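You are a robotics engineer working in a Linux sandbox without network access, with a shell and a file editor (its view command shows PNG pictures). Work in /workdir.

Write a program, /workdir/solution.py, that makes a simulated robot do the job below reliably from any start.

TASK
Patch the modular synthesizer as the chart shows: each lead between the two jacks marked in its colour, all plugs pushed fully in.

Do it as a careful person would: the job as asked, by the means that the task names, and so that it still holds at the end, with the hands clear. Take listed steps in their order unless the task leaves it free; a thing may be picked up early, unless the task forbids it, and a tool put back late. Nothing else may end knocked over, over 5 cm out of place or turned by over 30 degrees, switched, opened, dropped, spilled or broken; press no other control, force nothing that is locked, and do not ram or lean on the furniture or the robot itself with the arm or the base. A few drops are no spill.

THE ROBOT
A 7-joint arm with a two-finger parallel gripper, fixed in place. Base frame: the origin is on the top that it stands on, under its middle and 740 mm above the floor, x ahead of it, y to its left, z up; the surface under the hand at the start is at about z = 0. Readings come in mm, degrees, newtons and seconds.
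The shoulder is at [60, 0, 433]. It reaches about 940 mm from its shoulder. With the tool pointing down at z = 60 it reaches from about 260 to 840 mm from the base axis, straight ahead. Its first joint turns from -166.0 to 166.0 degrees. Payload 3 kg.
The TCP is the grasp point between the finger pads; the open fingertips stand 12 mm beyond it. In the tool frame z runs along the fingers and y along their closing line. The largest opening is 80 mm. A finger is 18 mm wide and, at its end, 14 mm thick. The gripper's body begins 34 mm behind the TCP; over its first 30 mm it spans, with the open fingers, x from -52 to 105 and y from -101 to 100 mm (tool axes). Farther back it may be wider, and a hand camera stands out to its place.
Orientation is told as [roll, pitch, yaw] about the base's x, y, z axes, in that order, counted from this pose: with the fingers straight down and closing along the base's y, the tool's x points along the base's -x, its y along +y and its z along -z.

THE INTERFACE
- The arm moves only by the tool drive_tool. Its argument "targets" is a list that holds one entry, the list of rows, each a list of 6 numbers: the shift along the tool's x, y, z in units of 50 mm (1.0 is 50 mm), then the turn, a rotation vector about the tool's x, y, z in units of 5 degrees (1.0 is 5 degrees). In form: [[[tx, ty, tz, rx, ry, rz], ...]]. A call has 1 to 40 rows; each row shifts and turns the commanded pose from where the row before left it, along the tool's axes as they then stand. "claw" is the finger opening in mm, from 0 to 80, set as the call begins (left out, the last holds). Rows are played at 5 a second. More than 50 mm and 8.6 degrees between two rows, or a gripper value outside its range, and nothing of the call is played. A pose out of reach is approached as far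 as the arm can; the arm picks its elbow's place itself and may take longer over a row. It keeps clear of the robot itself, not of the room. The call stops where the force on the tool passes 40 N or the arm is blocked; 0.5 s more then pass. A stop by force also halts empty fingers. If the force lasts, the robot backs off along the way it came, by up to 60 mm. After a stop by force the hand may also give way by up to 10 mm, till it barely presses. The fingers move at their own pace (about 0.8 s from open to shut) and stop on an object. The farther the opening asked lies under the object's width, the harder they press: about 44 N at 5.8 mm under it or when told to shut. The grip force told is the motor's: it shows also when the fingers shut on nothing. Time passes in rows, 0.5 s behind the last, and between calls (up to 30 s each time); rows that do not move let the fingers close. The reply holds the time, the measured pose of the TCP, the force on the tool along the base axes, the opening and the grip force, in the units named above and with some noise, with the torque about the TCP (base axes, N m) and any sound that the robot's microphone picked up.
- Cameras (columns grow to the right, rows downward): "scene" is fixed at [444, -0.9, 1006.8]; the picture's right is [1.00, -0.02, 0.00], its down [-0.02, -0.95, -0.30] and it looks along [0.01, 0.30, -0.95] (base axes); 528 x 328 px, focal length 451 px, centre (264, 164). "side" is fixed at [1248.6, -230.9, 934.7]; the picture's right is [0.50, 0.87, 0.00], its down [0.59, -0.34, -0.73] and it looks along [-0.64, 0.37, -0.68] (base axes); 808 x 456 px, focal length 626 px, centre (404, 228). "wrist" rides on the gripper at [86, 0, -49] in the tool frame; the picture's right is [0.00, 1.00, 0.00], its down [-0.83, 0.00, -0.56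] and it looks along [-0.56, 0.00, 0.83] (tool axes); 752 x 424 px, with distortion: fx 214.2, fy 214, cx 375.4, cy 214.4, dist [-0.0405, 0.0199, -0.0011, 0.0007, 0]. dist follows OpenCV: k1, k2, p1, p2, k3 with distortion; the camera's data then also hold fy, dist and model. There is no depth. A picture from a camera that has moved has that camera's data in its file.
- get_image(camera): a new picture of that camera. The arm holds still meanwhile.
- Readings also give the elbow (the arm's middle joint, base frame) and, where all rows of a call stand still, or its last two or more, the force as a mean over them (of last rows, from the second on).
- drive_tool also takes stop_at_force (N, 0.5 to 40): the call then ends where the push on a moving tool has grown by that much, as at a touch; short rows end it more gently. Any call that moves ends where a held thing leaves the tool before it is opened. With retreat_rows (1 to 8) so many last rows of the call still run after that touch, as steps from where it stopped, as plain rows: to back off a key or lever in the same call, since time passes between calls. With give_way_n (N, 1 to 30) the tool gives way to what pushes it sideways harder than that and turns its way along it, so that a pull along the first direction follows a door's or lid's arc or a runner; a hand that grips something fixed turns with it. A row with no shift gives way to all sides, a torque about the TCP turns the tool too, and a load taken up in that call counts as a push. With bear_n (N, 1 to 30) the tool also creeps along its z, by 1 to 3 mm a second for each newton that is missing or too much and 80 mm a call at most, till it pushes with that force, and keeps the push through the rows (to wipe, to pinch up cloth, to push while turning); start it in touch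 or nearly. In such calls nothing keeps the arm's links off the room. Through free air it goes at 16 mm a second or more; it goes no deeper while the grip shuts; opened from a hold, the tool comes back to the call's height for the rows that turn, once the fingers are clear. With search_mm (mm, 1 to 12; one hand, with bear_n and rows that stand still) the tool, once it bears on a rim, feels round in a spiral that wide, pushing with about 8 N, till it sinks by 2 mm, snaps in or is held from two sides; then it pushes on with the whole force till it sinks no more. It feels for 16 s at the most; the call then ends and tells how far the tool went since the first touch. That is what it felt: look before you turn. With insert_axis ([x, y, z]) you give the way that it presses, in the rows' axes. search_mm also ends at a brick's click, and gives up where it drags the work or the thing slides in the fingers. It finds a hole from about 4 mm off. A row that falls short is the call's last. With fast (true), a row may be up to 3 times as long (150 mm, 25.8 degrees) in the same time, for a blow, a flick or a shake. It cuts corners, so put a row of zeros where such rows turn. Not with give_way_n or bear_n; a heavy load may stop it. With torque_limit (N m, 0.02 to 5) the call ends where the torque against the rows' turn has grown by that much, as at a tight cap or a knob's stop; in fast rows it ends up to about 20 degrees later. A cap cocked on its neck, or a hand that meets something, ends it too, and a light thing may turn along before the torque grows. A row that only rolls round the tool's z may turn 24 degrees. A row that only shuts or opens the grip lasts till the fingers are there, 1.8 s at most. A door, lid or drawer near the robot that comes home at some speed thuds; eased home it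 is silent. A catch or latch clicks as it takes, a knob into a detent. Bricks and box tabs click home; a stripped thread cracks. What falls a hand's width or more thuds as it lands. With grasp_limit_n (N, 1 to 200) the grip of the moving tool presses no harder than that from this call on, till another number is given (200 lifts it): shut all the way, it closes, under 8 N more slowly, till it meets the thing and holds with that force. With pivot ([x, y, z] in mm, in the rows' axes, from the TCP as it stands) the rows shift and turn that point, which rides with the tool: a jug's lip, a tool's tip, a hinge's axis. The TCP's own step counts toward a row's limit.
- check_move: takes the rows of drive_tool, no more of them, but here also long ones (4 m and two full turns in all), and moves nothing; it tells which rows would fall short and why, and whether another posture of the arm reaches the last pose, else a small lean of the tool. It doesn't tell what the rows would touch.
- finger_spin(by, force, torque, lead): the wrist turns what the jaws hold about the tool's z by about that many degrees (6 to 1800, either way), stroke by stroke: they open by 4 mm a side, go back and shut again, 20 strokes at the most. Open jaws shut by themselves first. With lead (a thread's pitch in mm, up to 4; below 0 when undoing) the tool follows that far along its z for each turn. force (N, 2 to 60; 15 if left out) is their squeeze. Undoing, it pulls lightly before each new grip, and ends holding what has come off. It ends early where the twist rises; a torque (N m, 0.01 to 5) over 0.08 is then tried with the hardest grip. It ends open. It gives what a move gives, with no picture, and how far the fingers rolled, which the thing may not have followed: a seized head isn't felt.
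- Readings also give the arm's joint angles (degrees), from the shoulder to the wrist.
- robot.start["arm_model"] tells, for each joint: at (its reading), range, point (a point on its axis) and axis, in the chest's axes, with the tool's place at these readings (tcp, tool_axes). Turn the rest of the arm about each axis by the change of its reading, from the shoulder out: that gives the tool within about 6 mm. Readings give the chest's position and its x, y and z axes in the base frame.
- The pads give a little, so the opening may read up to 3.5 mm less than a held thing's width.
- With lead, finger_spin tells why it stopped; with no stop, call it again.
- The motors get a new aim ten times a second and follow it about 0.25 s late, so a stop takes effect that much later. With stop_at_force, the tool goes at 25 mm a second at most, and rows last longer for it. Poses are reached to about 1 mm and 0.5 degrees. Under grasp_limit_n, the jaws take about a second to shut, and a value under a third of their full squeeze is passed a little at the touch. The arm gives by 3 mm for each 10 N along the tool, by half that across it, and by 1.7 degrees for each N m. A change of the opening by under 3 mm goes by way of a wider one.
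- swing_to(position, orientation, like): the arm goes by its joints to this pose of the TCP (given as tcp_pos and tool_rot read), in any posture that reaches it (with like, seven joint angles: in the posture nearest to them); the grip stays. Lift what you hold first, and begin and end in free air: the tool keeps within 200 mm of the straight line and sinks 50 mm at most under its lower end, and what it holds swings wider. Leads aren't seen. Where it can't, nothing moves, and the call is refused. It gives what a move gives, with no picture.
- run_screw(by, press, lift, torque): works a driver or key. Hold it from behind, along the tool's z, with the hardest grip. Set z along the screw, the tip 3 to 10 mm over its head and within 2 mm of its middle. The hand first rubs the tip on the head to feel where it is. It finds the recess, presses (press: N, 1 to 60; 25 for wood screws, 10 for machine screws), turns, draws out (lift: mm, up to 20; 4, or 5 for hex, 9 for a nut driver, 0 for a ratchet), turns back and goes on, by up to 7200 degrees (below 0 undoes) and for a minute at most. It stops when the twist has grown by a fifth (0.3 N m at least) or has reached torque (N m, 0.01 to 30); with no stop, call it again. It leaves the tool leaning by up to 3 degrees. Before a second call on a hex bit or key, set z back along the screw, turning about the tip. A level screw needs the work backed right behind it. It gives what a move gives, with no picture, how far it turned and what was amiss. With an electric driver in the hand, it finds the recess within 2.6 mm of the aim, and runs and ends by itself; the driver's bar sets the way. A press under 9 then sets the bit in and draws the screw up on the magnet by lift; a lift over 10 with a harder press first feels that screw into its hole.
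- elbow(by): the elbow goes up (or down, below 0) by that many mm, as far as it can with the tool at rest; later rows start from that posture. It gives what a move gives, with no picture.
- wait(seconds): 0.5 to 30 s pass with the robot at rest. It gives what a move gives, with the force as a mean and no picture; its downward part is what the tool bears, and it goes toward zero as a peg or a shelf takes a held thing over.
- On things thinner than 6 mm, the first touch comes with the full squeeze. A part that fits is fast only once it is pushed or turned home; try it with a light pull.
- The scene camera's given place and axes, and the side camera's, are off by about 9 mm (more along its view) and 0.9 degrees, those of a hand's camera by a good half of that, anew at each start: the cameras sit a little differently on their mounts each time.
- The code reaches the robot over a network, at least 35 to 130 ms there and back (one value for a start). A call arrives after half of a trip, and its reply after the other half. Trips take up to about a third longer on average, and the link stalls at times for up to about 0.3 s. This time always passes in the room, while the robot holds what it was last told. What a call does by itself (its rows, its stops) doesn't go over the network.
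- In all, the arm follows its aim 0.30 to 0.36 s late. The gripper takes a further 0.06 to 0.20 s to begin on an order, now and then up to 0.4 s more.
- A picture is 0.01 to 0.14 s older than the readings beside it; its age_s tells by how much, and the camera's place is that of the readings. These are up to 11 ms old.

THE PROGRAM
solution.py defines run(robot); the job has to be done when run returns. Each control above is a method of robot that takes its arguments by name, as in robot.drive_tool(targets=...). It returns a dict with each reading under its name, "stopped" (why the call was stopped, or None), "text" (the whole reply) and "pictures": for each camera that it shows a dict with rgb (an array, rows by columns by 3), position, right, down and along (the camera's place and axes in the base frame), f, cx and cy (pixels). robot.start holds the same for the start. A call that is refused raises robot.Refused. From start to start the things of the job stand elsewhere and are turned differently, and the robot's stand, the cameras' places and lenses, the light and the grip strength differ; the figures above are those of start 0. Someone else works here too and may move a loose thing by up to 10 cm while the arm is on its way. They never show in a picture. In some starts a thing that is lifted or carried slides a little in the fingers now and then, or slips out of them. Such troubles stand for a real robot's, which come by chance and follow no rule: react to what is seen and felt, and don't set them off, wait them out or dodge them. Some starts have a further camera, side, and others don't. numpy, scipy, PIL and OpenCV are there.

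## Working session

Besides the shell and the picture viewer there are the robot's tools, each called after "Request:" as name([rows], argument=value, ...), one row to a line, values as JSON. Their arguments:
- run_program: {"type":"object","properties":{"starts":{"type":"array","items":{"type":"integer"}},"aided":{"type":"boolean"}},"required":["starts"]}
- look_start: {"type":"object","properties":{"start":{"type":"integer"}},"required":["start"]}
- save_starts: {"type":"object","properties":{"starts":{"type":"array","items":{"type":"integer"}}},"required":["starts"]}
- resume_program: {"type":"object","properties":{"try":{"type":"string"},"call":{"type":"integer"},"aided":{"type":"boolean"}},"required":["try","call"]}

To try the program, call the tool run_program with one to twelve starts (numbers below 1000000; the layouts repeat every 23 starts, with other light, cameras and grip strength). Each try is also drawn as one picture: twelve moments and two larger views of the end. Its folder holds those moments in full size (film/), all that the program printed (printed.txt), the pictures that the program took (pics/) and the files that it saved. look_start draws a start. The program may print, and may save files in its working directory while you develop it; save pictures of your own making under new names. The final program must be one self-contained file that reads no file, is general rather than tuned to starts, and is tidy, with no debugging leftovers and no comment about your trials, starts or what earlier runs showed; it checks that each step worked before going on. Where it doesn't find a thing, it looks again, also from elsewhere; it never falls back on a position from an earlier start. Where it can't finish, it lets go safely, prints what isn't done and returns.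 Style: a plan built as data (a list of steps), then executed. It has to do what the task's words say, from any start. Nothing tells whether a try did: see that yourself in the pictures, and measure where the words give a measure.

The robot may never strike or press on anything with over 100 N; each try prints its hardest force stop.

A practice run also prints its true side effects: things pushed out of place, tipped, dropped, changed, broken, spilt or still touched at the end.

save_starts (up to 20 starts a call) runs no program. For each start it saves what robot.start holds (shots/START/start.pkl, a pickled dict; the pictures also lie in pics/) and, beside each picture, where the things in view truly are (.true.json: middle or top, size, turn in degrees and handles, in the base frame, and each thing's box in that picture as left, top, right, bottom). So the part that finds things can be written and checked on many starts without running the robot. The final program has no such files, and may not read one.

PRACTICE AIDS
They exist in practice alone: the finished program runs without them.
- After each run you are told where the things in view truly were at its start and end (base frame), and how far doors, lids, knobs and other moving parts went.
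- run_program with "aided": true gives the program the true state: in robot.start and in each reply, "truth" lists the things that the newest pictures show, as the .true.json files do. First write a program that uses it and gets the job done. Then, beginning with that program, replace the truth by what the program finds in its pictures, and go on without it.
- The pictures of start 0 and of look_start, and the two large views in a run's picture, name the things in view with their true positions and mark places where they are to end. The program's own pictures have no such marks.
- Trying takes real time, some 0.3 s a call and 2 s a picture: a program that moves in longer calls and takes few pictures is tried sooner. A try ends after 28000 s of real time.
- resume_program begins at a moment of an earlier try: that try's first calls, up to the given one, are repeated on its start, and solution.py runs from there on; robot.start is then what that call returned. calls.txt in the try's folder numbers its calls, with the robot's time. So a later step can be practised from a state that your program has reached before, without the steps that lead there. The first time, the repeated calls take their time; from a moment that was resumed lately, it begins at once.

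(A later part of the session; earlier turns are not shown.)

```bash
cd /workdir && sed -n 546,960p solution.py
```

```text
@dataclass(frozen=True, eq=False)
class Plug:
    """A plug: its shoulder, where the coloured body ends and the metal begins, and the way it points."""
    shoulder: np.ndarray
    way: np.ndarray

    @property
    def heading(self):
        return heading_of(self.way)

    @property
    def pitch(self):
        return float(np.degrees(np.arcsin(self.way[2])))

    def behind(self, distance):
        return self.shoulder - np.multiply.outer(distance, self.way)

    def settled(self):
        """A lying plug as the fingers will find it: flat if it seems nearly so, else pressed half way down."""
        pitch = np.radians(0 if -3.5 < self.pitch < 7 else 0.55 * self.pitch)
        way = np.cos(pitch) * toward(self.heading) + np.sin(pitch) * UP
        return Plug(self.behind(8) + 8 * way, way)

    def in_tool(self, pose):
        return Plug((self.shoulder - pose.at) @ pose.axes, self.way @ pose.axes)

    def in_base(self, pose):
        return Plug(pose.to_base(self.shoulder), pose.axes @ self.way)

    def passing(self, eye, rays):
        """Where rays pass the axis: how far behind the shoulder, how near, at what sine and cosine."""
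        to_eye, cos = eye - self.shoulder, rays @ self.way
        sin = np.sqrt(np.maximum(1 - cos ** 2, 1e-4))
        behind = (cos * (rays @ to_eye) - to_eye @ self.way) / sin ** 2
        return behind, abs(rays @ np.cross(self.way, to_eye)) / sin, sin, abs(cos)

    def depth_in_outline(self, eye, rays):
        """How far inside the outline of the coloured parts each ray runs (below 0: outside)."""
        behind, near, sin, cos = self.passing(eye, rays)
        front, back, radius = PLUG_PARTS.T[..., None]
        ends = np.minimum(behind - front, back - behind) * sin + np.sqrt(np.maximum(radius ** 2 - near ** 2, 0)) * cos
        return np.minimum(radius - near, ends).max(0)


def fit_plug(pictures, colour, guess, shifts, turns):
    """Fits a plug's outline to the pictures.

    `shifts` and `turns` are the vectors by which it may well differ from the guess; four times that is the most.
    Returns the plug and how well it matches, from 0 to 1.
    """
    shifts, turns = np.reshape(shifts, (-1, 3)), np.reshape(turns, (-1, 3))

    def varied(values):
        values = 4 * np.tanh(values / 4)
        way = Rotation.from_rotvec(values[len(shifts):-2] @ turns, degrees=True).apply(guess.way)
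        return Plug(guess.behind(15) + values[:len(shifts)] @ shifts + 15 * way, way)

    def patch(picture, plug, margin):
        outline = corners_of(np.tile([-1, 1], 3) * (BODY_RADIUS + margin))
        box = picture.outside([np.vstack([plug.behind(end) + outline for end in (0, 35)])])
        rows, columns = np.nonzero(picture.beside_hand > box)
        rays = picture.rays(np.column_stack([columns, rows]).astype(float))
        cover = picture.cover[rows, columns]
        keep = ((plug.depth_in_outline(picture.eye, rays) > -margin) & (plug.passing(picture.eye, rays)[0] < 36)
                & (cover.sum(1) - cover[:, colour] < 0.4) & (picture.rgb[rows, columns].max(1) > DARK))
        return picture, rays[keep], cover[keep, colour]

    def drawn(values):
        plug = varied(values)
        depths = [plug.depth_in_outline(picture.eye, rays) * picture.focal[0] / length(picture.eye - guess.shoulder)
                  for picture, rays, _ in patches]
        return 0.5 + 0.5 * np.tanh((np.concatenate(depths) + 0.3 * values[-2]) / blur / np.exp(0.3 * values[-1]))

    values = np.zeros(len(shifts) + len(turns) + 2)
    for margin, blur in ((7, 2.0), (3, 1.0)):
        patches = [patch(picture, varied(values), margin) for picture in pictures]
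        seen = np.concatenate([cover for _, _, cover in patches])
        if len(seen) < 30:
            return guess, 0.0
        values = least_squares(lambda v: np.r_[(drawn(v) - seen) * 3, v * 0.7], values, loss="soft_l1",
                               max_nfev=30).x
    model = drawn(values)
    return varied(values), np.minimum(model, seen).sum() / max(np.maximum(model, seen).sum(), 10)


# ---------------------------------------------------------------- the table and what is on it

def surface(box, spacing=6):
    """Points on the top and the sides of a box."""
    ticks = [np.linspace(low, high, int((high - low) / spacing) + 2) for low, high in np.reshape(box, (3, 2))]
    points = np.stack(np.meshgrid(*ticks), -1).reshape(-1, 3)
    return points[np.isin(points[:, 0], box[:2]) | np.isin(points[:, 1], box[2:4]) | (points[:, 2] == box[5])]


CASE = [surface((-141, 141, -69.5, 69.5, 0, PANEL_Z)),
        surface((-154, -141, -74, 74, 0, PANEL_Z)), surface((141, 154, -74, 74, 0, PANEL_Z))]
CASE_CORNER = np.array([154.0, 71.0, PANEL_Z])
KNOBS = surface((-131, 131, 37, 53, PANEL_Z, 68))
STAND = surface((-195, 145, -120, 220, 70, 100), 8)         # the plate that the robot is bolted to
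POST = surface((-180, -110, 135, 205, 100, 700), 20)
ARCH_Z = 240.0                                              # the fingers pass over all patched cords at this height
STANDING_PLUG = np.vstack([surface((-4, 4, -4, 4, 0, 25), 8), surface((-2, 2, -2, 2, 25, 35), 8)])
BOARD = np.array([[x, -98 + 0.577 * z, z] for x in np.linspace(-210, 210, 36) for z in np.linspace(0, 265, 26)])


class TableMap:
    """The table from above, a cell to the millimetre, with the share of each cell that each lead covers."""
    LOW, HIGH = np.array([-560, -440]), np.array([600, 320])

    def __init__(self, frame):
        self.frame = frame
        columns, rows = np.meshgrid(*(np.arange(size) for size in self.HIGH - self.LOW))
        self.points = self.point_of(np.dstack([rows, columns]))
        self.cover = np.zeros(rows.shape + (len(COLOURS),), np.float32)
        self.inland = np.zeros(rows.shape)
        self.clutter = np.zeros((0, 3))

    def point_of(self, cells):
        return self.frame.to_base(np.insert(cells[..., ::-1] + self.LOW, 2, 0, axis=-1))

    def at(self, layer, points):
        cells = self.frame.from_base(points)[..., 1::-1] - self.LOW[::-1]
        return ndimage.map_coordinates(layer, np.moveaxis(np.atleast_2d(cells), -1, 0), order=1)

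    def add_leads(self, pictures, synth, solids):
        """Draws the leads anew wherever the pictures show the table or the panel; broad patches are no leads."""
        on_synth = (abs(synth.from_base(self.points)[..., :2]) < (152, 68)).all(2)
        points = self.points + np.where(on_synth, PANEL_Z + 3.5, 3.5)[..., None] * UP
        total, weights = np.zeros(on_synth.shape + (len(COLOURS) + 1,), np.float32), np.zeros(on_synth.shape, np.float32)
        for picture in pictures:
            beside_solids = cv2.erode(picture.outside(solids), np.ones((3, 3)))
            values, shows = picture.sample(np.dstack([picture.cover, picture.saturation, beside_solids]), points)
            sight = picture.eye - points
            weight = (200 * sight[..., 2] / length(sight) ** 2) ** 6 * shows * (on_synth | (values[..., -1] > 0.9))
            total += weight[..., None] * values[..., :-1]
            weights += weight
        seen = weights > 3e-4
        cover, saturation = np.dsplit(total / np.maximum(weights, 3e-4)[..., None], [-1])
        broad = cv2.dilate(cv2.erode(cv2.GaussianBlur(cover, None, 2), np.ones((25, 25))), np.ones((41, 41)))
        tinted = cv2.dilate(cv2.erode(saturation[..., 0] * ~on_synth, np.ones((41, 41))), np.ones((61, 61))) > 0.25
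        self.cover[seen] = (cover * (cover > 2.2 * broad) * ~tinted[..., None])[seen]

    def expect(self, colour, track):
        """Draws a lead along the track where it has been put, until pictures show better."""
        layer = np.zeros(self.inland.shape, np.float32)
        cv2.polylines(layer, [(self.frame.from_base(track)[:, :2] - self.LOW).astype(np.int32)], False, 1, 4)
        self.cover[..., colour] = layer

    def add_clutter(self, pictures, solids):
        """Finds how far the table goes, and the room that other things on it take up."""
        voxels = self.points[::8, ::8, None] + np.arange(4, 170, 12)[:, None] * UP
        views, solid, plain = np.zeros((3,) + voxels.shape[:3])
        for picture in pictures:
            thick = cv2.morphologyEx(picture.saturation, cv2.MORPH_OPEN, np.ones((11, 11)))
            beside_solids = cv2.erode(picture.outside(solids), np.ones((9, 9)))
            values, shows = picture.sample(np.dstack([thick, beside_solids]), voxels)
            shows &= values[..., 1] > 0.9
            views += shows
            solid += shows & (values[..., 0] > 0.18)
            plain += shows & (values[..., 0] < 0.11)
        grey = plain[..., 0] > 0.8 * np.maximum(views[..., 0], 2)
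        labels, count = ndimage.label(ndimage.binary_opening(grey, iterations=3))
        if not count:
            raise Trouble("the table is not to be seen")
        table = ndimage.binary_fill_holes(labels == 1 + np.bincount(labels.ravel())[1:].argmax())
        self.inland = 8 * np.kron(ndimage.distance_transform_edt(np.pad(table, 1))[1:-1, 1:-1], np.ones((8, 8)))
        behind_edge = table.astype(np.uint8)
        behind_edge[len(table) // 2:] = 1
        cv2.fillConvexPoly(behind_edge, cv2.convexHull(cv2.findNonZero(behind_edge)), 1)
        taken = np.cumprod((views > 0) & (solid == views), 2) * cv2.erode(behind_edge, np.ones((7, 7)))[..., None] > 0
        self.clutter = voxels[taken & ndimage.binary_opening(taken[..., 1], np.ones((3, 3)))[..., None]] + 8 * UP

    def lead(self, colour):
        """Points that a lead covers."""
        layer = self.cover[..., colour]
        labels, count = ndimage.label(layer > 0.3, np.ones((3, 3)))
        return self.point_of(np.argwhere(np.bincount(labels[layer > 0.58], minlength=count + 1)[labels] > 20))

    def plugs(self, colour):
        """Rough places of the plugs of one colour, the likeliest first."""
        layer = self.cover[..., colour]
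        thick = np.argwhere(cv2.GaussianBlur(layer, None, 3)[::2, ::2] > 0.6) * 2
        if not len(thick):
            return []
        middles = self.point_of(thick[::len(thick) // 1000 + 1])
        ways = np.array([toward(heading) for heading in range(0, 360, 8)])

        def mean(along, across):
            spots = [step * ways + side * np.cross(UP, ways) for step in along for side in across]
            return self.at(layer, middles[:, None, None] + np.array(spots)).mean(1)

        scores = (mean((-9, -4, 1, 6, 10), (-3.2, 0, 3.2)) - 0.7 * mean((15, 18, 22), (-3, 0, 3))
                  - 0.7 * mean((-9, 0, 9), (-7.5, 7.5)) + 0.3 * mean((-16, -20, -24), (0,))
                  - 0.3 * mean((-20, -24), (-5, 5)))
        plugs = []
        while scores.max() > 0.7 and len(plugs) < 5:
            middle, way = np.unravel_index(scores.argmax(), scores.shape)
            plugs.append(Plug(middles[middle] + ways[way] * BODY_LENGTH / 2, ways[way]))
            apart = middles - middles[middle]
            scores[(abs(apart @ ways[way]) < 25) & (length(np.cross(apart, ways[way])) < 8)] = 0
        return plugs

    def cord(self, colour, spacing=12):
        """Places where one cord runs alone and fairly straight, each with its heading."""
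        points = self.lead(colour)
        places = []
        for point in points[np.unique(points // spacing, axis=0, return_index=True)[1]]:
            point = points[length(points - point) < 8].mean(0)
            spread, axes = np.linalg.eigh(np.cov(points[length(points - point) < 13, :2].T, bias=True))
            if spread[0] < 5.5 and spread[1] > 42:
                places.append((point, heading_of(axes[:, 1])))
        return places

    def overlap(self, upper, lower):
        """How much of the one lead lies across a break in the other."""
        points = self.lead(upper)
        ways = np.array([toward(heading) for heading in range(0, 180, 10)])
        around = points[:, None, None] + np.multiply.outer([-12, -8, 8, 12], ways)
        return int((self.at(self.cover[..., lower], around).min(1).max(1, initial=0) > 0.4).sum())


def along_lead(points, start, hop):
    """The points of a lead, thinned out, and how far along the cord each is from `start`."""
    points = np.vstack([start, np.unique(np.rint(points / 3), axis=0) * 3])
    tree = cKDTree(points)
    return points, dijkstra(tree.sparse_distance_matrix(tree, hop), indices=0)


def lack(amount, wanted):
    return np.maximum(np.subtract(wanted, amount), 0)


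def arcs(headings, bends, spans):
    """Level arcs from the origin, as 21 points each, that start with these headings and bend by so much."""
    steps = toward(headings[:, None] + np.outer(bends, np.linspace(0, 1, 20))) * np.reshape(spans, (-1, 1, 1)) / 20
    return np.insert(steps.cumsum(1), 0, 0, axis=1)


@dataclass(frozen=True, eq=False)
class Catch:
    """The spot, in the synthesizer's frame, at which a cord runs under the case."""
    spot: np.ndarray
    past_corner: float = 0.0        # how far along the edge the cord is best drawn, for it to slip off a corner
    may_jam: bool = False           # beside the corner's cheek

    @property
    def outward(self):
        beyond = level(self.spot - np.clip(self.spot, -CASE_CORNER + 1, CASE_CORNER - 1))
        return beyond / length(beyond)


class Bench:
    """What is known of the workplace, and what follows from it for the hand."""

    def __init__(self):
        self.synth = self.chart = self.table = None
        self.home = None            # where the synthesizer stood at first
        self.patch = {}             # colour: the two jacks that the chart marks
        self.plugged = set()        # jacks that hold their plug
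        self.snapped = set()        # jacks in which the plug has been heard to snap home
        self.tried = []             # colour and place of each plug that has been put down

    def update(self):
        self.solids = [self.synth.to_base(part) for part in CASE] + [STAND]
        if self.chart:
            self.solids.append(self.chart.to_base(BOARD))
        self.solids += [self.jack(jack) + STANDING_PLUG for jack in self.plugged]
        self.cloud = np.vstack(self.solids + [self.synth.to_base(KNOBS), POST, self.table.clutter])
        self.obstacles, self.footprints = cKDTree(self.cloud), cKDTree(self.cloud[:, :2])

    def jack(self, jack):
        return PANEL.to_base(self.synth, JACKS[jack])

    def open_jacks(self, colour):
        return [jack for jack in self.patch[colour] if jack not in self.plugged]

    def anchor(self, colour):
        """The jack that holds an end of this lead, or None."""
        return next((jack for jack in self.patch[colour] if jack in self.plugged), None)

    @property
    def front(self):
        return self.synth.yaw - 90

    @property
    def open_place(self):
        return self.synth.to_base((100, -220, 0))

    def off_case(self, points):
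        """Distance of points from the case, seen from above."""
        return length(np.maximum(abs(self.synth.from_base(points)) - CASE_CORNER, 0)[..., :2])

    def floor(self, point):
        return PANEL_Z if self.off_case(point) == 0 else 0.0

    def shows(self, picture, points):
        """Whether the picture shows all these points on the table or on the panel."""
        solids = self.solids[len(CASE):] if points[0, 2] > PANEL_Z else self.solids
        return np.all(picture.sample(picture.outside(solids), points))

    def clearance(self, pose, opening):
        """Least distance of the hand from anything but the table and the loose leads."""
        points = (self.cloud - pose.at) @ pose.axes
        wrist = self.obstacles.query(pose.wrist)[0].min() - WRIST_RADIUS
        points = points[(abs(points - (30, 0, -140)) < (110, 130, 180)).all(1)]
        boxes = hand_boxes(opening)[:, None]
        gaps = np.maximum(boxes[..., ::2] - points, points - boxes[..., 1::2])
        return (length(np.maximum(gaps, 0)) + np.minimum(gaps.max(2), 0)).min(initial=min(wrist, 28))

    def is_clear(self, poses, opening, margin):
        return all(self.clearance(pose, opening) > margin for pose in poses)

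    def crosses_cords(self, poses):
        """Whether the fingers would run through the cords that arch over the panel."""
        points = self.synth.from_base([pose.at for pose in poses])
        points = points[(abs(points - (0, 35, 0)) < (170, 75, ARCH_Z)).all(1)]
        return bool(self.plugged) and len(points) > 1 and length(level(points[-1] - points[0])) > 60

    def raised_clear(self, pose, opening, margin):
        """This pose, lifted until the hand has room."""
        while self.clearance(pose, opening) < margin and pose.at[2] < 500:
            pose = pose.shifted(5 * UP)
        return pose

    def overreach(self, pose):
        """How far the hand and the wrist get behind the chart, where there may be a wall."""
        balls = np.vstack([pose.wrist, pose.at, pose.to_base(CAMERA_IN_TOOL)])
        return max(self.chart.from_base(balls)[:, 1].max(), 0) if self.chart else 0

    def catch(self, colour, start):
        """Where a wholly loose lead, followed from `start` on, runs under the case; None if it nowhere does."""
        points, distances = along_lead(self.table.lead(colour), level(start), 17)
        points = points[np.minimum(distances, 1000 + length(points - start)).argsort()]
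        gaps, last_joined = self.off_case(points), np.isfinite(distances).sum() - 1
        touching = 1 + np.flatnonzero(((gaps > 0) & (gaps < 7))[1:])
        if self.anchor(colour) is not None or not len(touching):
            return None
        index = touching[np.cumprod(length(np.diff(points[touching], axis=0)) < 12).sum()]
        if 0 < last_joined < index and 0 < gaps[last_joined] < 30:
            index = last_joined
        before = points[abs(length(points[:index] - points[index]) - 40).argmin()]
        cuts_corner = self.off_case(points[index] + 65 * toward(heading_of(points[index] - before))) > 0
        spot = np.clip(self.synth.from_base(points[index]), -CASE_CORNER - 6, CASE_CORNER + 6)
        to_corner = length((abs(spot) - CASE_CORNER)[:2])
        return Catch(spot, 60 + to_corner, not cuts_corner) if to_corner < (32 if cuts_corner else 18) else Catch(spot)

    def catch_along(self, start, pull):
        """Where on the case's sides a taut cord runs to, from the way it pulls at `start`."""
        sides = surface((-158, 158, -75, 75, 0, PANEL_Z))
        sides = sides[sides[:, 2] < PANEL_Z]
        ways = self.synth.to_base(sides) - start
        return Catch(level(sides[(ways @ pull / length(ways)).argmax()]))

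    def places_aloft(self, cords, colour):
        """Places on a lead, as traced in space, from a loose end on."""
        cord, anchor = cords[colour], self.anchor(colour)
        root = min(cord, key=UP.dot, default=UP) if anchor is None else self.jack(anchor) + 20 * UP
        points, distances = along_lead(cord, root, 17)
        last = np.nan_to_num(distances, posinf=0).argmax()
        distances = np.where(np.isfinite(distances), distances, distances[last] + 40 + length(points - points[last]))
        places = []
        for index in sorted(np.unique(points // 12, axis=0, return_index=True)[1], key=lambda index: -distances[index]):
            near = length(points - points[index]) < 13
            point = points[near].mean(0)
            heading = heading_of(distances[near] @ (points[near] - point))
            if distances[index] > np.clip(distances.max() - 40, 90, 150) and near.sum() > 9:
                places.append((point, heading, Plug(point, toward(heading))))
        return places

    def other_leads(self, colour):
        loose = [other for other in range(len(COLOURS)) if other != colour]
        return cKDTree(np.vstack([self.table.lead(other)[::5] for other in loose] + [SHOULDER]))

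    def litter(self, grasp):
        """Area of the leads under and between the open fingers, but for the piece they are to take."""
        pose, half = grasp.pose, grasp.opening / 2 + 15
        x, y = np.meshgrid(np.arange(-11, 13), np.arange(-half, half + 0.5))
        spots = level(pose.at) + np.outer(x, toward(pose.heading)) + np.outer(y, toward(pose.heading + 90))
        covered = np.array([self.table.at(self.table.cover[..., colour], spots) > 0.5 for colour in range(len(COLOURS))])
        if grasp.opening:
            covered[grasp.colour] &= abs((spots - pose.at) @ toward(grasp.heading + 90)) > 8.5
        return covered.sum()

    def awkwardness(self, spots, ways, colour, short=20):
        """How hard a plug would be to pick up at these places, or up to so far short of them; 0 is best."""
        likely = spots - np.multiply.outer(np.linspace(0, short, 4), ways)
        costs = (lack(self.footprints.query(spots[:, :2])[0], 130) + 2 * lack(self.table.at(self.table.inland, spots), 70)
                 + lack(self.footprints.query((spots - 90 * ways)[:, :2])[0], 80)
                 + 2 * lack(self.other_leads(colour).query(likely)[0].min(0), 40 + short / 3))
        costs += sum(lack(length(spots - place), 70) for tried, place in self.tried if tried == colour and short > 20)
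        for turn in (-25, 25):
            along = (Rotation.from_euler("z", turn, degrees=True).apply(ways) - UP) / np.sqrt(2)
            stretch, bend = posture(spots + 15 * UP, along)
            room = self.obstacles.query(wrist_balls(likely[2] - 20 * ways + 15 * UP, along))[0].min(0) - WRIST_RADIUS
            costs += 0.5 * (lack(stretch, 255) + lack(670, stretch) + lack(room, 10)) + lack(bend, LEAST_BEND + 5)
        return costs

    def track_from(self, colour, jack, longest):
        """The arc from a jack to the best place for the loose plug of the lead in it."""
        turns, bends, spans = np.array(list(product(range(-90, 91, 6), (0, -45, 45, -90, 90), range(longest, 199, -20)))).T
        tracks = level(self.jack(jack)) + arcs(self.front + turns, bends, spans)
        costs = (self.awkwardness(tracks[:, -1], toward(self.front + turns + 0.8 * bends), colour, 100)
                 + 0.4 * (longest - spans) + 0.1 * abs(turns) + 0.25 * abs(bends))
        return tracks[costs.argmin()]

    def track_for(self, colour):
        """The arc on the table along which a hanging lead is best laid out."""
        headings, bends = np.array(list(product(range(0, 360, 20), (-170, -110, -55, 0, 55, 110, 170)))).T
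        shapes = arcs(headings, bends, CORD_LENGTH + 20)
        ends = self.synth.to_base([(x, y, 0) for x in range(-200, 321, 40) for y in range(-330, -179, 30)])
        tracks = np.vstack(ends[:, None, None] + shapes - shapes[:, -1:])
        some, ways = tracks[:, ::2], tracks[:, -1] - tracks[:, -5]
        costs = (2 * lack(self.table.at(self.table.inland, some), 70) + 2 * lack(self.off_case(some), 90)
                 + lack(length((some - SHOULDER)[..., :2]), 300) + lack(700, length((some - SHOULDER)[..., :2]))).max(1)
```

```bash
cd /workdir && sed -n 961,1350p solution.py
```

```text
        best = costs.argsort()[:600]
        costs = (costs[best] + self.awkwardness(tracks[best, -1], ways[best] / length(ways[best])[:, None], colour, 50)
                 + 2 * lack(self.footprints.query(some[best, :, :2])[0], 70).max(1)
                 + lack(self.other_leads(colour).query(some[best])[0], 60).mean(1))
        return tracks[best[costs.argmin()]]


# ---------------------------------------------------------------- getting about and taking hold

LEAN = 44.0             # a plug picked up with the tool leaning so stands upright when the tool leans the other way
HOLD_BEHIND = 20.5      # how far behind its shoulder a plug is held for plugging in
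PULL_PLACES = (37, 22, 15, 7)   # and for a hard pull: best by its sleeve, so that its body stops it from slipping


@dataclass(frozen=True, eq=False)
class Grasp:
    """A way to take hold of a lead, by a plug or, if that is None, by the cord."""
    colour: int
    pose: Pose
    opening: float
    heading: float          # of the lead at that place, toward its loose end
    plug: Plug = None

    @property
    def flip(self):
        """The hand's heading less the lead's, once the fingers have shut."""
        return 180 if abs(wrapped(self.pose.heading - self.heading)) > 90 else 0

    @cached_property
    def approach(self):
        return [self.pose.shifted(rise * UP).eased(near, 705) for rise, near in ((80, 228), (50, 224), (20, 0))]


def opening_for(radius, skew):
    """How far the fingers open to come down over a lead that runs askew between them."""
    return (2 * radius + 19 * abs(np.sin(np.radians(skew))) + 4) / np.cos(np.radians(skew)) + 5.5


def fingertips_at(point, floor, heading, tilt):
    """Pose over the point in which the fingertips touch the floor."""
    height = 12 * np.cos(np.radians(tilt)) + 9 * abs(np.sin(np.radians(tilt))) + 0.3
    return aimed(level(point, floor + height), heading, tilt)


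def places_on(plugs, backs=(15, 7, 22)):
    return [(plug.behind(back), plug.heading, plug) for plug in plugs for back in backs]


def lying_apart(plugs):
    """The plugs that have no other plug's metal tip beside them."""
    return [plug for plug in plugs
            if all(length(other.behind(-10) - plug.behind(17)) > 23 for other in plugs if other is not plug)]


class Hand(Arm):
    """The arm, keeping clear of what is on the bench."""

    def __init__(self, robot, bench):
        super().__init__(robot)
        self.bench = bench
        self.holding = None         # the grasp in use
        self.tied_to = None         # where the other end of the held lead is plugged in
        self.failed = []            # poses in which taking hold has failed

    def way_to(self, goal, opening, height=0.0, step=40.0):
        """Poses that lead up, over and down to the goal, clear of everything; None if there are none."""
        def by_way_of(z):
            over = [pose if pose.at[2] >= z else replace(pose, at=level(pose.at, z)).eased() for pose in (start, goal)]
            return curve(start, over[0], step) + curve(*over, step) + curve(over[1], goal, step)

        bench, start = self.bench, self.pose
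        margin = min(20, *(bench.clearance(pose, opening) for pose in (start, goal))) - 3
        heights = [height] + [z for z in (130, 190, 260, 330, 400) if z > height]
        if bench.crosses_cords(by_way_of(height)):
            heights.sort(key=lambda z: z < ARCH_Z)
        return first(poses for poses in map(by_way_of, heights)
                     if bench.is_clear(poses, opening, margin) and self.stays_slack(poses))

    def stays_slack(self, poses):
        if self.tied_to is None:
            return True
        spans = length(np.array([pose.at for pose in [self.pose] + poses]) - self.tied_to)
        return spans.max() < max(spans[0] + 10, CORD_LENGTH - 25)

    def can_reach(self, opening, goal, *further, height=0.0):
        poses = self.way_to(goal, opening, height)
        return poses is not None and self.reaches(poses + list(further))

    def travel(self, goal, opening=None, height=0.0, **options):
        """Goes to the goal by way of this height at least, or backs off if it is stopped.

        With an opening given, the hand is empty.
        """
        if opening is not None:
            options["claw"] = opening
        for may_untwist in (True, False):
            poses = self.way_to(goal, max(opening or 0, self.opening), height, 25 if opening is None else 40)
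            if poses and self.reaches(poses):
                break
            if not (poses and may_untwist and self.untwist(anyway=True)):
                raise Trouble("there is no clear way to a pose")
        if not self.follow(poses, rest=1, **options):
            trouble = Trouble(f"the hand was stopped on its way ({self.stopped})")
            passed = length([pose.at - self.pose.at for pose in poses]).argmin()
            self.follow(poses[passed::-1][:7])
            raise trouble

    def untwist(self, anyway=False):
        """If the arm is twisted, swings it straight in free air. Returns whether it has moved."""
        bench, pose, joints = self.bench, self.pose, self.joints
        if not (anyway or self.is_twisted()) or pose.at[2] < 50:
            return False
        goal = Pose(level(pose.at, max(pose.at[2], 130)), pose.heading, 0).reaching_out()
        for _ in range(40):
            if bench.overreach(goal):
                goal = goal.shifted(15 * toward(heading_of(bench.open_place - goal.at))).reaching_out()
        goal = bench.raised_clear(goal, self.opening, 27)
        if not (bench.is_clear(line(pose, goal, 20), self.opening, 8) and self.stays_slack([goal])):
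            return False
        if not self.swing(goal) and self.reaches(line(self.pose, goal)) and self.go(goal, 25):
            self.swing(goal)
        return self.joints != joints

    def go_home(self):
        """Takes the empty hand high up before the synthesizer."""
        angle = azimuth(self.bench.open_place)
        self.travel(aimed(level(SHOULDER, 400) + 480 * toward(angle), angle + 180, 0), 80, 250)

    def is_open(self, grasp, litter=6, further=()):
        """Whether the hand can come down to this grasp, and go on through further poses."""
        if grasp.pose.bend < LEAST_BEND or not 225 < grasp.pose.stretch < 705:
            return False
        if any(length(pose.at - grasp.pose.at) < 12 and abs(pose.axes - grasp.pose.axes).max() < 0.4 for pose in self.failed):
            return False
        poses = [*grasp.approach, grasp.pose.shifted(5 * UP * bool(self.bench.floor(grasp.pose.at))), *further]
        return (self.bench.is_clear(poses[3:] + poses[:3], grasp.opening, 4) and self.bench.litter(grasp) <= litter
                and self.can_reach(grasp.opening, *poses, height=self.height_for(grasp.pose)))

    def height_for(self, goal):
        return 150 if length(level(goal.at - self.pose.at)) > 100 else 0

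    def leaning_grasp(self, colour, plug):
        """The grasp from which this plug can be plugged in, if there is one."""
        point = plug.behind(HOLD_BEHIND)
        if abs(plug.pitch) < 10 and point[2] - self.bench.floor(point) < 11:
            floor = max(point[2] - BODY_RADIUS, self.bench.floor(point))
            for skew, lean in product((0, 9, -9, 18, -18, 27, -27), (LEAN, LEAN - 4)):
                pose = fingertips_at(point, floor, plug.heading + skew, min(lean + plug.pitch, LEAN + 1))
                grasp = Grasp(colour, pose, opening_for(BODY_RADIUS, skew), plug.heading, plug)
                if self.is_open(grasp):
                    return grasp
        return None

    def any_grasp(self, colour, places, skews=(0, 20, 35, 48), litter=6):
        """The squarest grasp at any of these places, each a point, a heading and a plug or None."""
        for skew, (point, heading, plug), tilt in product(skews, places, (0, 18, 35, -12, 46, -22)):
            for turn in dict.fromkeys((skew, -skew, 180 + skew, 180 - skew)):
                off_centre = 2.5 * np.sign(tilt) * toward(heading + turn) if plug else 0
                pose = fingertips_at(point - off_centre, max(self.bench.floor(point), point[2] - 12), heading + turn, tilt)
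                grasp = Grasp(colour, pose, opening_for(BODY_RADIUS if plug else CORD_RADIUS, skew), heading, plug)
                if self.is_open(grasp, litter):
                    return grasp
        return None

    def come_down(self, grasp):
        """Brings the hand down to a grasp, till the fingertips touch."""
        pose, (high, _, low) = grasp.pose, grasp.approach
        self.travel(high, grasp.opening, self.height_for(pose))
        if not self.follow(line(high, low, 5) + line(low, pose.shifted(6 * UP), 5), stop_at_force=5):
            raise Trouble("the hand met something above the lead")
        raised = pose.at[2] - fingertips_at(pose.at, self.bench.floor(pose.at), 0, pose.tilt).at[2]
        self.go(pose.shifted((-2.5 if raised > 3 else -5) * UP), 0.7, stop_at_force=2.5)

    def take(self, grasp):
        """Takes hold, and comes back up the same way. Returns the pose in which the fingers shut."""
        self.failed.append(grasp.pose)
        self.come_down(grasp)
        self.shut_on(grasp)
        self.failed.clear()
        shut_at, (high, _, low) = self.pose, grasp.approach
        self.follow(line(shut_at, low, 10) + line(low, high, 12))
        return shut_at

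    def shut_on(self, grasp):
        self.grip(0)
        if self.stopped:
            self.grip(0)
        if not 0.4 < self.opening < 11:
            raise Trouble("the fingers missed the lead")
        self.holding = grasp
        if self.bench.anchor(grasp.colour) is not None:
            self.tied_to = self.bench.jack(self.bench.anchor(grasp.colour)) + 35 * UP

    def release(self, opening):
        self.grip(opening)
        self.holding = self.tied_to = None

    def set_down(self):
        """Lowers what is held till it or the fingers touch something, and lets go."""
        pose = self.pose
        self.go(replace(pose, at=fingertips_at(pose.at, self.bench.floor(pose.at) + 1, 0, pose.tilt).at), 3, stop_at_force=2.5)
        self.release(22)
        self.go(self.pose.shifted(45 * UP), 20)


# ---------------------------------------------------------------- looking

class Eyes:
    """Takes pictures with the wrist camera, and notes on the bench what they show."""

    def __init__(self, hand):
        self.hand, self.bench = hand, hand.bench
        self.mount = np.zeros(9)
        self.pictures = []          # the latest pictures of the table

    def snap(self):
        reply = self.hand.robot.get_image(camera="wrist")
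        return Picture(reply["pictures"]["wrist"], self.hand.opening, self.mount)

    def look(self, views):
        """Pictures from those views that can be reached; each is the camera's place, a heading and a tilt."""
        pictures = []
        for eye, heading, tilt in views:
            pose = aimed(eye, heading, tilt, CAMERA_IN_TOOL).eased()
            try:
                self.hand.travel(self.bench.raised_clear(pose, 80, 25).eased(), 80, 170)
            except Trouble:
                continue
            pictures.append(self.snap())
        if not pictures:
            raise Trouble("no view can be reached")
        return pictures

    def look_at(self, frame, views):
        """Pictures from views that are given in a thing's own frame."""
        return self.look([(frame.to_base(eye), frame.yaw + heading, tilt) for eye, heading, tilt in views])

    def look_down(self, eyes):
        """Takes new pictures of the table. Returns whether they show the synthesizer."""
        self.pictures = self.look([(eye, azimuth(eye) + 180, 28) for eye in eyes])
        return self.follow_synth(self.pictures, 3.5)

    def find_synth(self):
        """Looks round from high up until the synthesizer shows."""
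        hand, bench = self.hand, self.bench
        hand.follow(curve(hand.pose, Pose(level(hand.pose.at, 400), hand.pose.heading, 0).eased()))
        for angle in sorted((25, -40), key=lambda angle: abs(angle - azimuth(hand.pose.at))) + [0, -75, 60, 100, -110]:
            hand.follow(curve(hand.pose, aimed(level(SHOULDER, 400) + 400 * toward(angle), angle + 180, 20)), rest=1)
            synth = locate_face(PANEL, [self.snap()], (16, 10, 6), rise=10)
            if synth:
                bench.synth = replace(synth, z=0.0)
                bench.table = TableMap(bench.synth)
                bench.update()
                return
        raise Lost("the synthesizer is not to be seen")

    def find_chart(self):
        for aside in (0, 120, -120):
            self.pictures = self.look_at(self.bench.synth, [((aside, -110, 340), -90, -28)])
            self.bench.chart = locate_face(DRAWING, self.pictures, (16, 10, 6), rise=10, least=0.3)
            if self.bench.chart:
                self.bench.update()
                return
        raise Trouble("the chart is not to be seen")

    def calibrate(self):
        """Measures the panel and the camera's mount together, from views all round."""
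        bench = self.bench
        for height in (210, 250, 230):
            pictures = self.look_at(bench.synth, [((0, -150, height), -90, -10), ((20, -40, height), -5, 30),
                                                  ((0, -40, height + 100), -100, 25), ((-20, -40, height), -185, 30)])
            if fit := fit_mount(bench.synth, pictures):
                bench.synth, self.mount = fit
                bench.home = bench.synth
                bench.update()
                return
            self.find_synth()
        raise Trouble("the panel could not be measured")

    def read_chart(self):
        """Notes which jacks bear a dot of which colour in the chart's drawing."""
        bench, picture = self.bench, self.pictures[0]
        dots = JACKS[:, None] + np.array(list(product((-2, 0, 2), repeat=2)))
        for aside in (80, -80, 0):
            picture.correct(self.mount)
            bench.chart = locate_face(DRAWING, [picture]) or bench.chart
            bench.update()
            cover, shows = picture.sample(picture.cover, DRAWING.to_base(bench.chart, dots))
            marks = (cover * shows[..., None]).mean(1) > 0.5
            if (marks.sum(0) == 2).all():
                bench.patch = {colour: np.flatnonzero(marked).tolist() for colour, marked in enumerate(marks.T)}
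                return
            picture, = self.look_at(bench.chart, [((aside, -310, 320), -90, -25)])
        raise Trouble("the chart could not be read")

    def follow_synth(self, pictures, tolerance):
        """Notes where the synthesizer is if it has moved by over the tolerance; False if the pictures don't tell."""
        bench = self.bench
        synth = fit_face(PANEL, bench.synth, pictures, reaches=(6, 2))[0] or locate_face(PANEL, pictures)
        if synth and length(PANEL.to_base(synth, JACKS) - PANEL.to_base(bench.synth, JACKS)).max() > tolerance:
            bench.synth = synth
            bench.update()
        return synth is not None

    def check_synth(self):
        """Looks whether the synthesizer has been moved."""
        for eye in ((30, -130, 350), (130, -60, 420), (-80, -60, 420), (0, -60, 270), (60, -200, 300)):
            if self.look_down([self.bench.synth.to_base(eye)]):
                return
        raise Lost("the synthesizer is not to be seen")

    def jacks_in(self, picture):
        """Where the jacks are for the arm in its present posture, or None if the picture doesn't tell."""
        synth = self.follow_synth([picture], 3) and fit_face(PANEL, self.bench.synth, [picture], None, (6, 2, 2), 3)[0]
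        return PANEL.to_base(synth, JACKS) if synth else None

    def survey(self):
        """Maps the whole table anew."""
        bench = self.bench
        self.look_down(bench.synth.to_base([(-240, -110, 330), (-230, 60, 370), (230, 60, 370), (300, -150, 330),
                                            (0, -210, 330)]))
        bench.table = TableMap(bench.synth)
        bench.table.add_leads(self.pictures, bench.synth, bench.solids)
        bench.table.add_clutter(self.pictures, bench.solids)
        bench.update()

    def trace_cords(self, middle):
        """For each colour, the points in the space round this place at which most views show that colour."""
        bench = self.bench
        eyes = level(middle, 330) + 70 * toward(azimuth(middle)) + 140 * toward(np.arange(0, 360, 60))
        pictures = self.look([(eye, azimuth(middle) + 180, 45) for eye in eyes])
        voxels = level(middle) + np.moveaxis(np.mgrid[-240:241:3, -190:171:3, 2:170:3], 0, -1) @ bench.synth.axes
        votes = np.zeros(voxels.shape[:3] + (len(COLOURS),), np.int8)
        for picture in pictures:
            cover, shows = picture.sample(picture.cover, voxels)
            votes += np.where(cover > 0.3, 1, -1) * shows[..., None]
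        in_open = (bench.off_case(voxels) + (voxels[..., 2] > PANEL_Z) > 0) & (bench.chart.from_base(voxels)[..., 1] < -100)
        return [voxels[in_open & (votes[..., colour] >= 3)] for colour in range(len(COLOURS))]

    @staticmethod
    def measure_plug(pictures, colour, guess):
        plug, match = fit_plug(pictures, colour, guess, np.diag([3, 3, 1.5]), [10 * UP, 6 * toward(guess.heading + 90)])
        return plug.settled() if match > 0.79 else None

    def loose_plugs(self, colour):
        """The lead's loose plugs that the latest pictures show."""
        bench, plugs = self.bench, []
        anchor = bench.anchor(colour)
        for rough in sorted(bench.table.plugs(colour), key=lambda plug: bench.floor(plug.behind(12))):
            floor = bench.floor(rough.behind(12))
            guess = Plug(level(rough.shoulder, floor + BODY_RADIUS), rough.way)
            pictures = [picture for picture in self.pictures if bench.shows(picture, guess.behind([2, 22]))]
            pictures.sort(key=lambda picture: length(picture.eye - guess.shoulder))
            plug = pictures and self.measure_plug(pictures[:2], colour, guess)
            if plug and not (floor and anchor is not None and length(plug.behind(12) - bench.jack(anchor)) < 60):
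                plugs.append(plug)
        return plugs[:len(bench.open_jacks(colour))]

    def find_plugs(self, colour, near):
        """The lead's loose plugs: looks near a place first, and over the whole table if that fails."""
        bench = self.bench
        if near is not None:
            self.look_down([level(near, 300) + aside * toward(azimuth(near) + 90) for aside in (-55, 55)])
            bench.table.cover[..., colour] = 0
            bench.table.add_leads(self.pictures, bench.synth, bench.solids)
            plugs = self.loose_plugs(colour)
            if plugs and not bench.floor(plugs[0].behind(12)):
                return plugs
        self.survey()
        return self.loose_plugs(colour)

    def close_look(self, colour, grasp):
        """The plug as two near pictures show it."""
        pictures = []
        for aside in (40, -40):
            pose = grasp.pose.shifted(75 * UP + aside * grasp.pose.axes[:, 1]).eased(230, 700)
            self.hand.travel(self.bench.raised_clear(pose, 50, 10), 50, 0 if pictures else 150)
            pictures.append(self.snap())
        plug = self.measure_plug(pictures, colour, grasp.plug)
        if plug is None:
            raise Trouble("the plug is no longer where it was")
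        return plug

    def plug_in_hand(self, picture, colour, held):
        """How the plug sits in the fingers now, in tool axes."""
        pose = self.hand.pose
        guess, across = held.in_base(pose), pose.axes[:, 1]
        plug, match = fit_plug([picture], colour, guess, [4 * guess.way, 0.3 * across], [0.5 * np.cross(guess.way, across)])
        if match < 0.6 or self.hand.opening < 5:
            raise Trouble("the plug has shifted in the fingers")
```

```bash
cd /workdir && sed -n 1351,1720p solution.py
```

```text
        return plug.in_tool(pose)

    @staticmethod
    def gap_at(picture, colour, place):
        """How far a plug stands off the jack at this place; NaN if the picture shows no plug there."""
        plug, match = fit_plug([picture], colour, Plug(place, -UP), [3 * UP, picture.axes[:, 0]], [])
        gap = plug.shoulder[2] - place[2]
        return gap if match > 0.6 and gap > -2 else np.nan


# ---------------------------------------------------------------- carrying a lead

HOIST_Z = 580.0                     # height at which a lead hangs clear of everything
TOUCH_DOWN_Z = CORD_LENGTH + 60     # height at which its lower plug is about to touch the table


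def way_out(hand, catch):
    """Poses that draw the held cord up at the case's edge, so as not to drag the case, and off a corner.

    The tool leans so that the held plug points upward, if the arm's reach allows it.
    """
    def cost(poses):
        upward = (poses[0].tilt - grasp.pose.tilt) * (-1 if grasp.flip else 1)
        cramp = lack(min(pose.stretch for pose in poses), (290, 225)).sum() + 2 * bench.overreach(poses[-1])
        turning = 0.1 * abs(poses[0].heading - hand.pose.heading) + np.ptp([pose.heading for pose in poses])
        return cramp + turning + (lack(upward, 45) if grasp.plug else 0.2 * abs(upward))

    bench, grasp = hand.bench, hand.holding
    foot = bench.synth.to_base(catch.spot + 14 * catch.outward)
    along_edge = np.sign(catch.spot) * np.eye(3)[abs(catch.outward[:2]).argmin()] @ bench.synth.axes
    lowest = np.clip(length(level(grasp.pose.at) - foot), min(hand.pose.at[2], 300), 300)
    points = [level(foot, z) + min(20 + z - lowest, catch.past_corner) * along_edge for z in np.arange(lowest, 480, 5.0)]
    turns = product((hand.pose.heading, azimuth(foot) + 180), (0, -15, 20, 35, 45, 55))
    for poses in sorted(([aimed(point, *turn) for point in points] for turn in turns), key=cost):
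        poses = [bench.raised_clear(pose.eased(225, 705), 10, 4) for pose in line(hand.pose, poses[0], 5) + poses]
        if hand.reaches(poses):
            return poses
    raise Trouble("there is no room to draw the cord out")


def draw_out(hand, catch, slack, patience=2.5):
    """Draws the held cord from under the case stroke by stroke, easing off by `slack` whenever it is taut.

    If it stays taut then, the case hangs on it: it is let down and put back, and False is returned.
    Once the sideways pulls add up to `patience`, it goes on straight up from where they point to.
    """
    def is_taut_at(index):
        nonlocal now
        way = np.sign(index - now)
        if way and not hand.follow([poses[step] for step in range(now + way, index + way, way)], rest=3, stop_at_force=25):
            raise Trouble(f"the cord did not come out from under the case ({hand.stopped})")
        now = index
        return length(hand.force) > 2.5

    poses, now, sideways = [hand.pose] + way_out(hand, catch), 0, 0.0
    for top in filter(is_taut_at, np.linspace(0, len(poses) - 1, len(poses) // 7 + 1).astype(int)[1:]):
        felt = hand.bench.catch_along(hand.pose.at, hand.force)
        sideways += max(length(hand.force[:2]) - 1.2, 0)
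        if is_taut_at(max(top - slack // 5, 0)):
            is_taut_at(0)
            hand.set_down()
            return False
        if sideways > patience:
            return draw_out(hand, felt, slack, 2 * patience)
    return True


def hoist(hand):
    """Lifts the held lead till all of it hangs free."""
    bench = hand.bench
    if hand.pose.at[2] < 280:
        middle = np.vstack([bench.table.lead(hand.holding.colour), hand.pose.at]).mean(0)
        hand.travel(bench.raised_clear(Pose(level(middle, 300), hand.pose.heading, 0).eased(), 10, 20), height=130)
    hand.travel(Pose(level(hand.pose.at, HOIST_Z), hand.pose.heading, 0).eased())
    hand.untwist()


def lower_along(hand, track, last):
    """Lowers a hanging lead onto a track, ending in the pose `last`; False if the arm cannot."""
    heights = np.linspace(TOUCH_DOWN_Z, last.at[2], len(track))
    poses = [replace(last, at=level(point, z)).eased() for point, z in zip(track, heights)]
    top = replace(last, at=level(track[0], HOIST_Z)).eased()
    if not (hand.bench.is_clear(poses, 10, 5) and hand.can_reach(10, top, *poses)):
        return False
    hand.travel(top)
    if not (hand.go(poses[0].shifted(30 * UP), 20, rest=5) and hand.follow(poses)):
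        raise Trouble(f"the lead could not be lowered ({hand.stopped})")
    hand.bench.table.expect(hand.holding.colour, track)
    return True


def lay_out(hand):
    """Lifts the held lead clear and lays it out in the open. Returns the place."""
    colour = hand.holding.colour
    track = hand.bench.track_for(colour)
    hoist(hand)
    for turn in (0, -30, 30, -60, 60, -90, 90):
        last = aimed(level(track[-1], 45), heading_of(track[-1] - track[-5]) + hand.holding.flip + turn, 0)
        if hand.bench.clearance(last.shifted(-32 * UP), 22) > 5 and lower_along(hand, track, last):
            hand.set_down()
            hand.bench.tried.append((colour, track[-1]))
            return track[len(track) // 3:].mean(0)
    raise Trouble("there is no room to lay the lead out")


def trail_toward(hand, jack):
    """Lifts the held lead clear and lets its other plug down in the open before a jack. Returns the place."""
    bench = hand.bench
    track = bench.track_from(hand.holding.colour, jack, 305)[:5:-1]
    track += np.outer(np.linspace(0, 1, len(track)) ** 2, level(bench.jack(jack)) + 90 * toward(bench.front) - track[-1])
    hoist(hand)
    for turn in (0, -30, -60):
        if lower_along(hand, track, aimed(level(track[-1], 210), bench.front + turn, 0)):
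            return track[4]
    raise Trouble("there is no room to let the other plug down")


def carry_past(hand, plug, jack):
    """Brings the held plug between the lead's other plug and a jack, so that the cord keeps off the panel."""
    pose = aimed(level(0.7 * plug.shoulder + 0.3 * hand.bench.jack(jack), 150), hand.bench.front, 0).eased(270)
    if hand.can_reach(10, pose):
        hand.travel(pose)


def stretch_out(hand):
    """Draws the held end of a half plugged lead away from its jack, and puts it down. Returns the place."""
    bench, grasp = hand.bench, hand.holding
    jack = bench.anchor(grasp.colour)
    track = bench.track_from(grasp.colour, jack, 320)
    outward = heading_of(track[-1] - track[-2])
    bench.tried.append((grasp.colour, track[-1]))
    hand.untwist()
    for turn, tilt in product((0, -30, 30, -60, 60), (grasp.pose.tilt, 0, 25)):
        last = aimed(level(track[-1 if grasp.plug else -5], 35), outward + grasp.flip + turn, tilt)
        midway = bench.raised_clear(replace(last, at=level(track[11], 90)), 10, 15).eased()
        if (last.bend > LEAST_BEND and bench.clearance(last.shifted(-20 * UP), 22) > 5
                and hand.can_reach(10, midway, *curve(midway, last), height=90)):
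            hand.travel(midway, height=90, stop_at_force=5)
            if not hand.follow(curve(midway, last, 5), stop_at_force=2.5):
                hand.go(hand.pose.shifted(-30 * toward(outward)), 10)
            hand.set_down()
            return track[-4]
    raise Trouble("there is no room to put the plug down")


def find_stroke(hand, colour):
    """Where the shut fingertips can come down behind a lead, and the stroke that drags it toward the open."""
    bench = hand.bench
    points = bench.table.lead(colour)
    points = points[np.unique(points // 9, axis=0, return_index=True)[1]]
    gaps = bench.off_case(points)
    for point in points[abs(gaps - 0.8 * gaps.max(initial=0)).argsort()[:40]]:
        way = toward(heading_of(bench.open_place - point))
        for aside, tilt, heading in product((0, 8, -8), (0, 25, 40, 49), range(0, 360, 8)):
            start = Grasp(colour, fingertips_at(point - 17 * way + aside * np.cross(UP, way), 0, heading, tilt), 0, heading)
            if hand.is_open(start, 35, [start.pose.shifted(distance * way) for distance in (25, 50, 75, 100)]):
                return start, 100 * way
    return None


def rake(hand, start, stroke):
    hand.come_down(start)
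    hand.go(hand.pose.shifted(1.2 * UP))
    hand.go(hand.pose.shifted(stroke), 4, stop_at_force=16)
    hand.go(hand.pose.shifted(45 * UP), 20)


def sweep(hand, points, force, beyond=(0, 0, 0)):
    """Draws the shut fingers through the points and on `beyond` them, up to this force. False if they have no room."""
    for rise, tilt, heading in product((0, 20, 42), (0, 20, 35), range(0, 360, 15)):
        start = Grasp(0, aimed(points[0] + rise * UP, heading, tilt), 0, heading)
        poses = [start.pose.shifted(point - points[0]) for point in points]
        last = poses[-1].shifted(beyond)
        if hand.is_open(start, np.inf, poses) and hand.can_reach(0, *start.approach, *poses, last, height=150):
            hand.travel(start.approach[0], 0, 150)
            with suppress(Trouble):
                if hand.go(start.pose, 5, stop_at_force=4):
                    hand.follow(through([hand.pose, *poses, last], 3), stop_at_force=force)
            hand.go(hand.pose.drawn_back(90).shifted(-0.1 * np.array(beyond)).eased(), 5, stop_at_force=force)
            return True
    return False


# ---------------------------------------------------------------- at a jack

HELD_WAY = np.array([np.cos(np.radians(LEAN)), 0.0, np.sin(np.radians(LEAN))])
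WELL_HELD = Plug(HOLD_BEHIND * HELD_WAY + (-7.2, 0.0, 7.5), HELD_WAY)       # in tool axes, after a leaning grasp
SEATED_GAP = 4.8        # the most by which a plug that is fully in seems to stand off the panel


class Socket:
    """The hand's work at one jack. `held` is the plug in tool axes."""

    def __init__(self, eyes, colour, jack, held=WELL_HELD):
        self.eyes, self.hand, self.bench = eyes, eyes.hand, eyes.bench
        self.colour, self.jack, self.held = colour, jack, held
        self.place, self.heading = self.bench.jack(jack), self.bench.front

    def pose(self, depth, ahead=0.0, aside=0.0, heading=None):
        """Pose that holds the plug upright with its tip so deep in the jack, or that far off it."""
        heading = self.heading if heading is None else heading
        tilt = -heading_of(self.held.way[::-2]) + 0.6 * np.degrees(ahead / (HOLD_BEHIND + TIP_LENGTH))
        tip = self.place - depth * UP + ahead * toward(heading) + aside * toward(heading + 90)
        return aimed(tip, heading, tilt, self.held.behind(-TIP_LENGTH))

    def depth(self):
        return self.place[2] - self.hand.pose.to_base(self.held.behind(-TIP_LENGTH))[2]

    def sides(self):
        """The headings from which the hand has room at the jack, the best first."""
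        costs = {}
        for turn in range(-60, 73, 4):
            pose = self.pose(TIP_LENGTH, heading=self.bench.front + turn)
            room = self.bench.clearance(pose, 14)
            if pose.bend > LEAST_BEND - 15 and 228 < pose.stretch < WRIST_FAR and room > -1.5:
                costs[pose.heading] = (abs(turn) + 2 * lack(pose.bend, LEAST_BEND + 3) + 1.5 * lack(pose.stretch, 250)
                                       + 5 * lack(room, 4))
        return sorted(costs, key=costs.get)

    def hover(self, opening):
        """Goes over the jack, turned as for plugging in."""
        hand, bench = self.hand, self.bench
        self.place = bench.jack(self.jack)
        sides = self.sides()
        for heading in sides[:1]:
            before = aimed(self.place + 40 * toward(heading) + 105 * UP, heading, -15)
            hand.travel(bench.raised_clear(before.eased(), 30, 15), opening, 150)
            hand.untwist()
        for self.heading in sides:
            over, seated = self.pose(-65), self.pose(TIP_LENGTH, ahead=-3)
            if hand.can_reach(opening or 10, over, seated.drawn_back(50), seated.shifted(-8 * UP)):
                hand.travel(over, opening)
                return
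        raise Trouble("the hand cannot get at the jack")

    def sight(self, opening=None):
        """Hovers over the jack and measures it from there. Returns the picture."""
        for rise in (0, 40, 80):
            self.hover(opening)
            if rise:
                self.hand.go(self.hand.pose.shifted(rise * UP).eased(), 20, rest=1)
            picture = self.eyes.snap()
            jacks = self.eyes.jacks_in(picture)
            if jacks is not None and length(jacks[self.jack] - self.place) < 15:
                self.place = jacks[self.jack]
                return picture
        raise Trouble("the synthesizer is not where it was")

    def slide_in(self, depth):
        """Comes in along the fingers till the plug's tip is at this depth."""
        hand, pose = self.hand, self.pose(depth)
        if not (hand.go(pose.drawn_back(45), 15) and hand.go(pose, 5, stop_at_force=8)):
            raise Trouble("something is in the way before the jack")

    def bring_plug(self):
        self.held = self.eyes.plug_in_hand(self.sight(), self.colour, self.held)
        self.slide_in(-7)

    def peck(self, ahead, aside):
        """Sets the tip down this far off the jack. Returns how deep it got."""
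        hand, above = self.hand, self.pose(-3, ahead, aside)
        for _ in range(3):
            if not hand.go(above, 4, rest=1, stop_at_force=8):
                raise Trouble("something is in the way over the jack")
            if abs(hand.pose.at - above.at)[:2].max() < 0.6:
                break
        hand.go(hand.pose.shifted(-12 * UP), 0.6, stop_at_force=7)
        return self.depth()

    def feel_for_hole(self):
        """Pecks at the jack and, if need be, round it, till the tip sinks in. A dip tells of the hole's rim."""
        spots = [(1.8 * row + 0.9 * (column % 2), 1.4 * column) for row in range(5, -6, -1) for column in (0, -1, 1)]
        depths, middle = {}, (0, 0)
        for _ in range(19):
            narrowness = 3 if middle == (0, 0) else 1.3
            spot = min(set(spots) - set(depths), key=lambda spot: length(np.subtract(spot, middle) * (1, narrowness)))
            depths[spot] = self.peck(*spot)
            if depths[spot] > 5.5:
                return
            if depths[spot] > np.median(list(depths.values())) + 1:
                middle = spot
            self.hand.go(self.hand.pose.shifted((depths[spot] + 3) * UP))
        raise Trouble("the tip did not find the hole")

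    def push_home(self):
        hand, snaps = self.hand, self.hand.snaps
        for _ in range(2):
            hand.go(hand.pose.shifted((self.depth() - TIP_LENGTH - 5.5) * UP), 1, stop_at_force=17)
            if self.depth() > TIP_LENGTH - 1.2:
                break
        if hand.snaps > snaps:
            self.bench.snapped.add(self.jack)

    def pull_out(self):
        """Draws the plug out till its tip is just over the panel, and looks how it is held."""
        self.hand.go(self.hand.pose.shifted((self.depth() + 8) * UP), 2, stop_at_force=25)
        self.held = self.eyes.plug_in_hand(self.eyes.snap(), self.colour, self.held)

    def grip_at(self, depth):
        """Shuts the fingers on the plug as it stands in the jack, about so deep."""
        self.held = WELL_HELD
        self.hand.go(self.pose(depth), 2, rest=1, stop_at_force=8)
        self.hand.shut_on(Grasp(self.colour, replace(self.hand.pose, tilt=LEAN), 16, self.heading, Plug(self.place, -UP)))

    def comb(self, *spots):
        """Draws the tip over the panel through these spots by the jack, to push a cord out of the way."""
        hand = self.hand
        poses = [self.pose(-0.6).shifted(ahead * toward(self.heading) + aside * toward(self.heading + 90))
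                 for ahead, aside in spots]
        hand.follow(through([hand.pose, poses[0].shifted(9 * UP), *poses], 3), stop_at_force=3.5)
        hand.go(hand.pose.shifted(16 * UP), 5)
        hand.go(self.pose(-16), 5, stop_at_force=4)

    def drape_back(self):
        """Lifts the cord off the panel and lets it down behind the jacks."""
        hand, bench = self.hand, self.bench
        for back, rise, tilt in ((0, 60, hand.pose.tilt), (0, 230, -15), (85, 180, -15), (70, 90, -15)):
            pose = aimed(self.place - back * toward(bench.front) + rise * UP, self.heading, tilt).eased()
            if bench.clearance(pose, 10) > 8 and hand.can_reach(10, pose):
                hand.travel(pose)
        self.bring_plug()

    def leave(self):
        """Lets go of the plug and backs off."""
        self.hand.release(15)
        self.hand.go(self.hand.pose.drawn_back(50), 12)
        self.bench.plugged.add(self.jack)
        self.bench.update()

    def plug_in(self):
        """Brings the held plug to the jack and pushes it in till it snaps. A cord under it keeps it from that."""
        hand = self.hand
        remedies = [partial(self.comb, (26, 0), (0, -9), (-20, 0)), self.drape_back,
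                    partial(self.comb, (-16, 0), (0, 9), (45, 0)), self.drape_back, None]
        self.bring_plug()
        for clear_jack in remedies:
            snaps = hand.snaps
            self.feel_for_hole()
            self.push_home()
            if hand.snaps > snaps or not clear_jack:
                break
            hand.release(14)
            self.grip_at(TIP_LENGTH - 2 * CORD_RADIUS)
            self.pull_out()
            clear_jack()
        self.leave()
        if hand.snaps <= snaps and np.isnan(self.eyes.gap_at(self.eyes.snap(), self.colour, self.place)):
            self.bench.plugged.remove(self.jack)
            raise Trouble("the plug did not stay in the jack")

    def take_standing_plug(self, gap=0.0):
        self.bench.plugged.discard(self.jack)
        self.bench.update()
        self.held = WELL_HELD
        try:
            self.sight(16)
            self.slide_in(TIP_LENGTH - gap)
            self.grip_at(TIP_LENGTH - gap)
        except Trouble:
            self.leave()
            raise

    def press_again(self, gap):
        self.take_standing_plug(gap)
        self.push_home()
        self.leave()

    def unplug(self):
        """Takes the plug out and up; False if another cord comes along."""
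        self.take_standing_plug()
```

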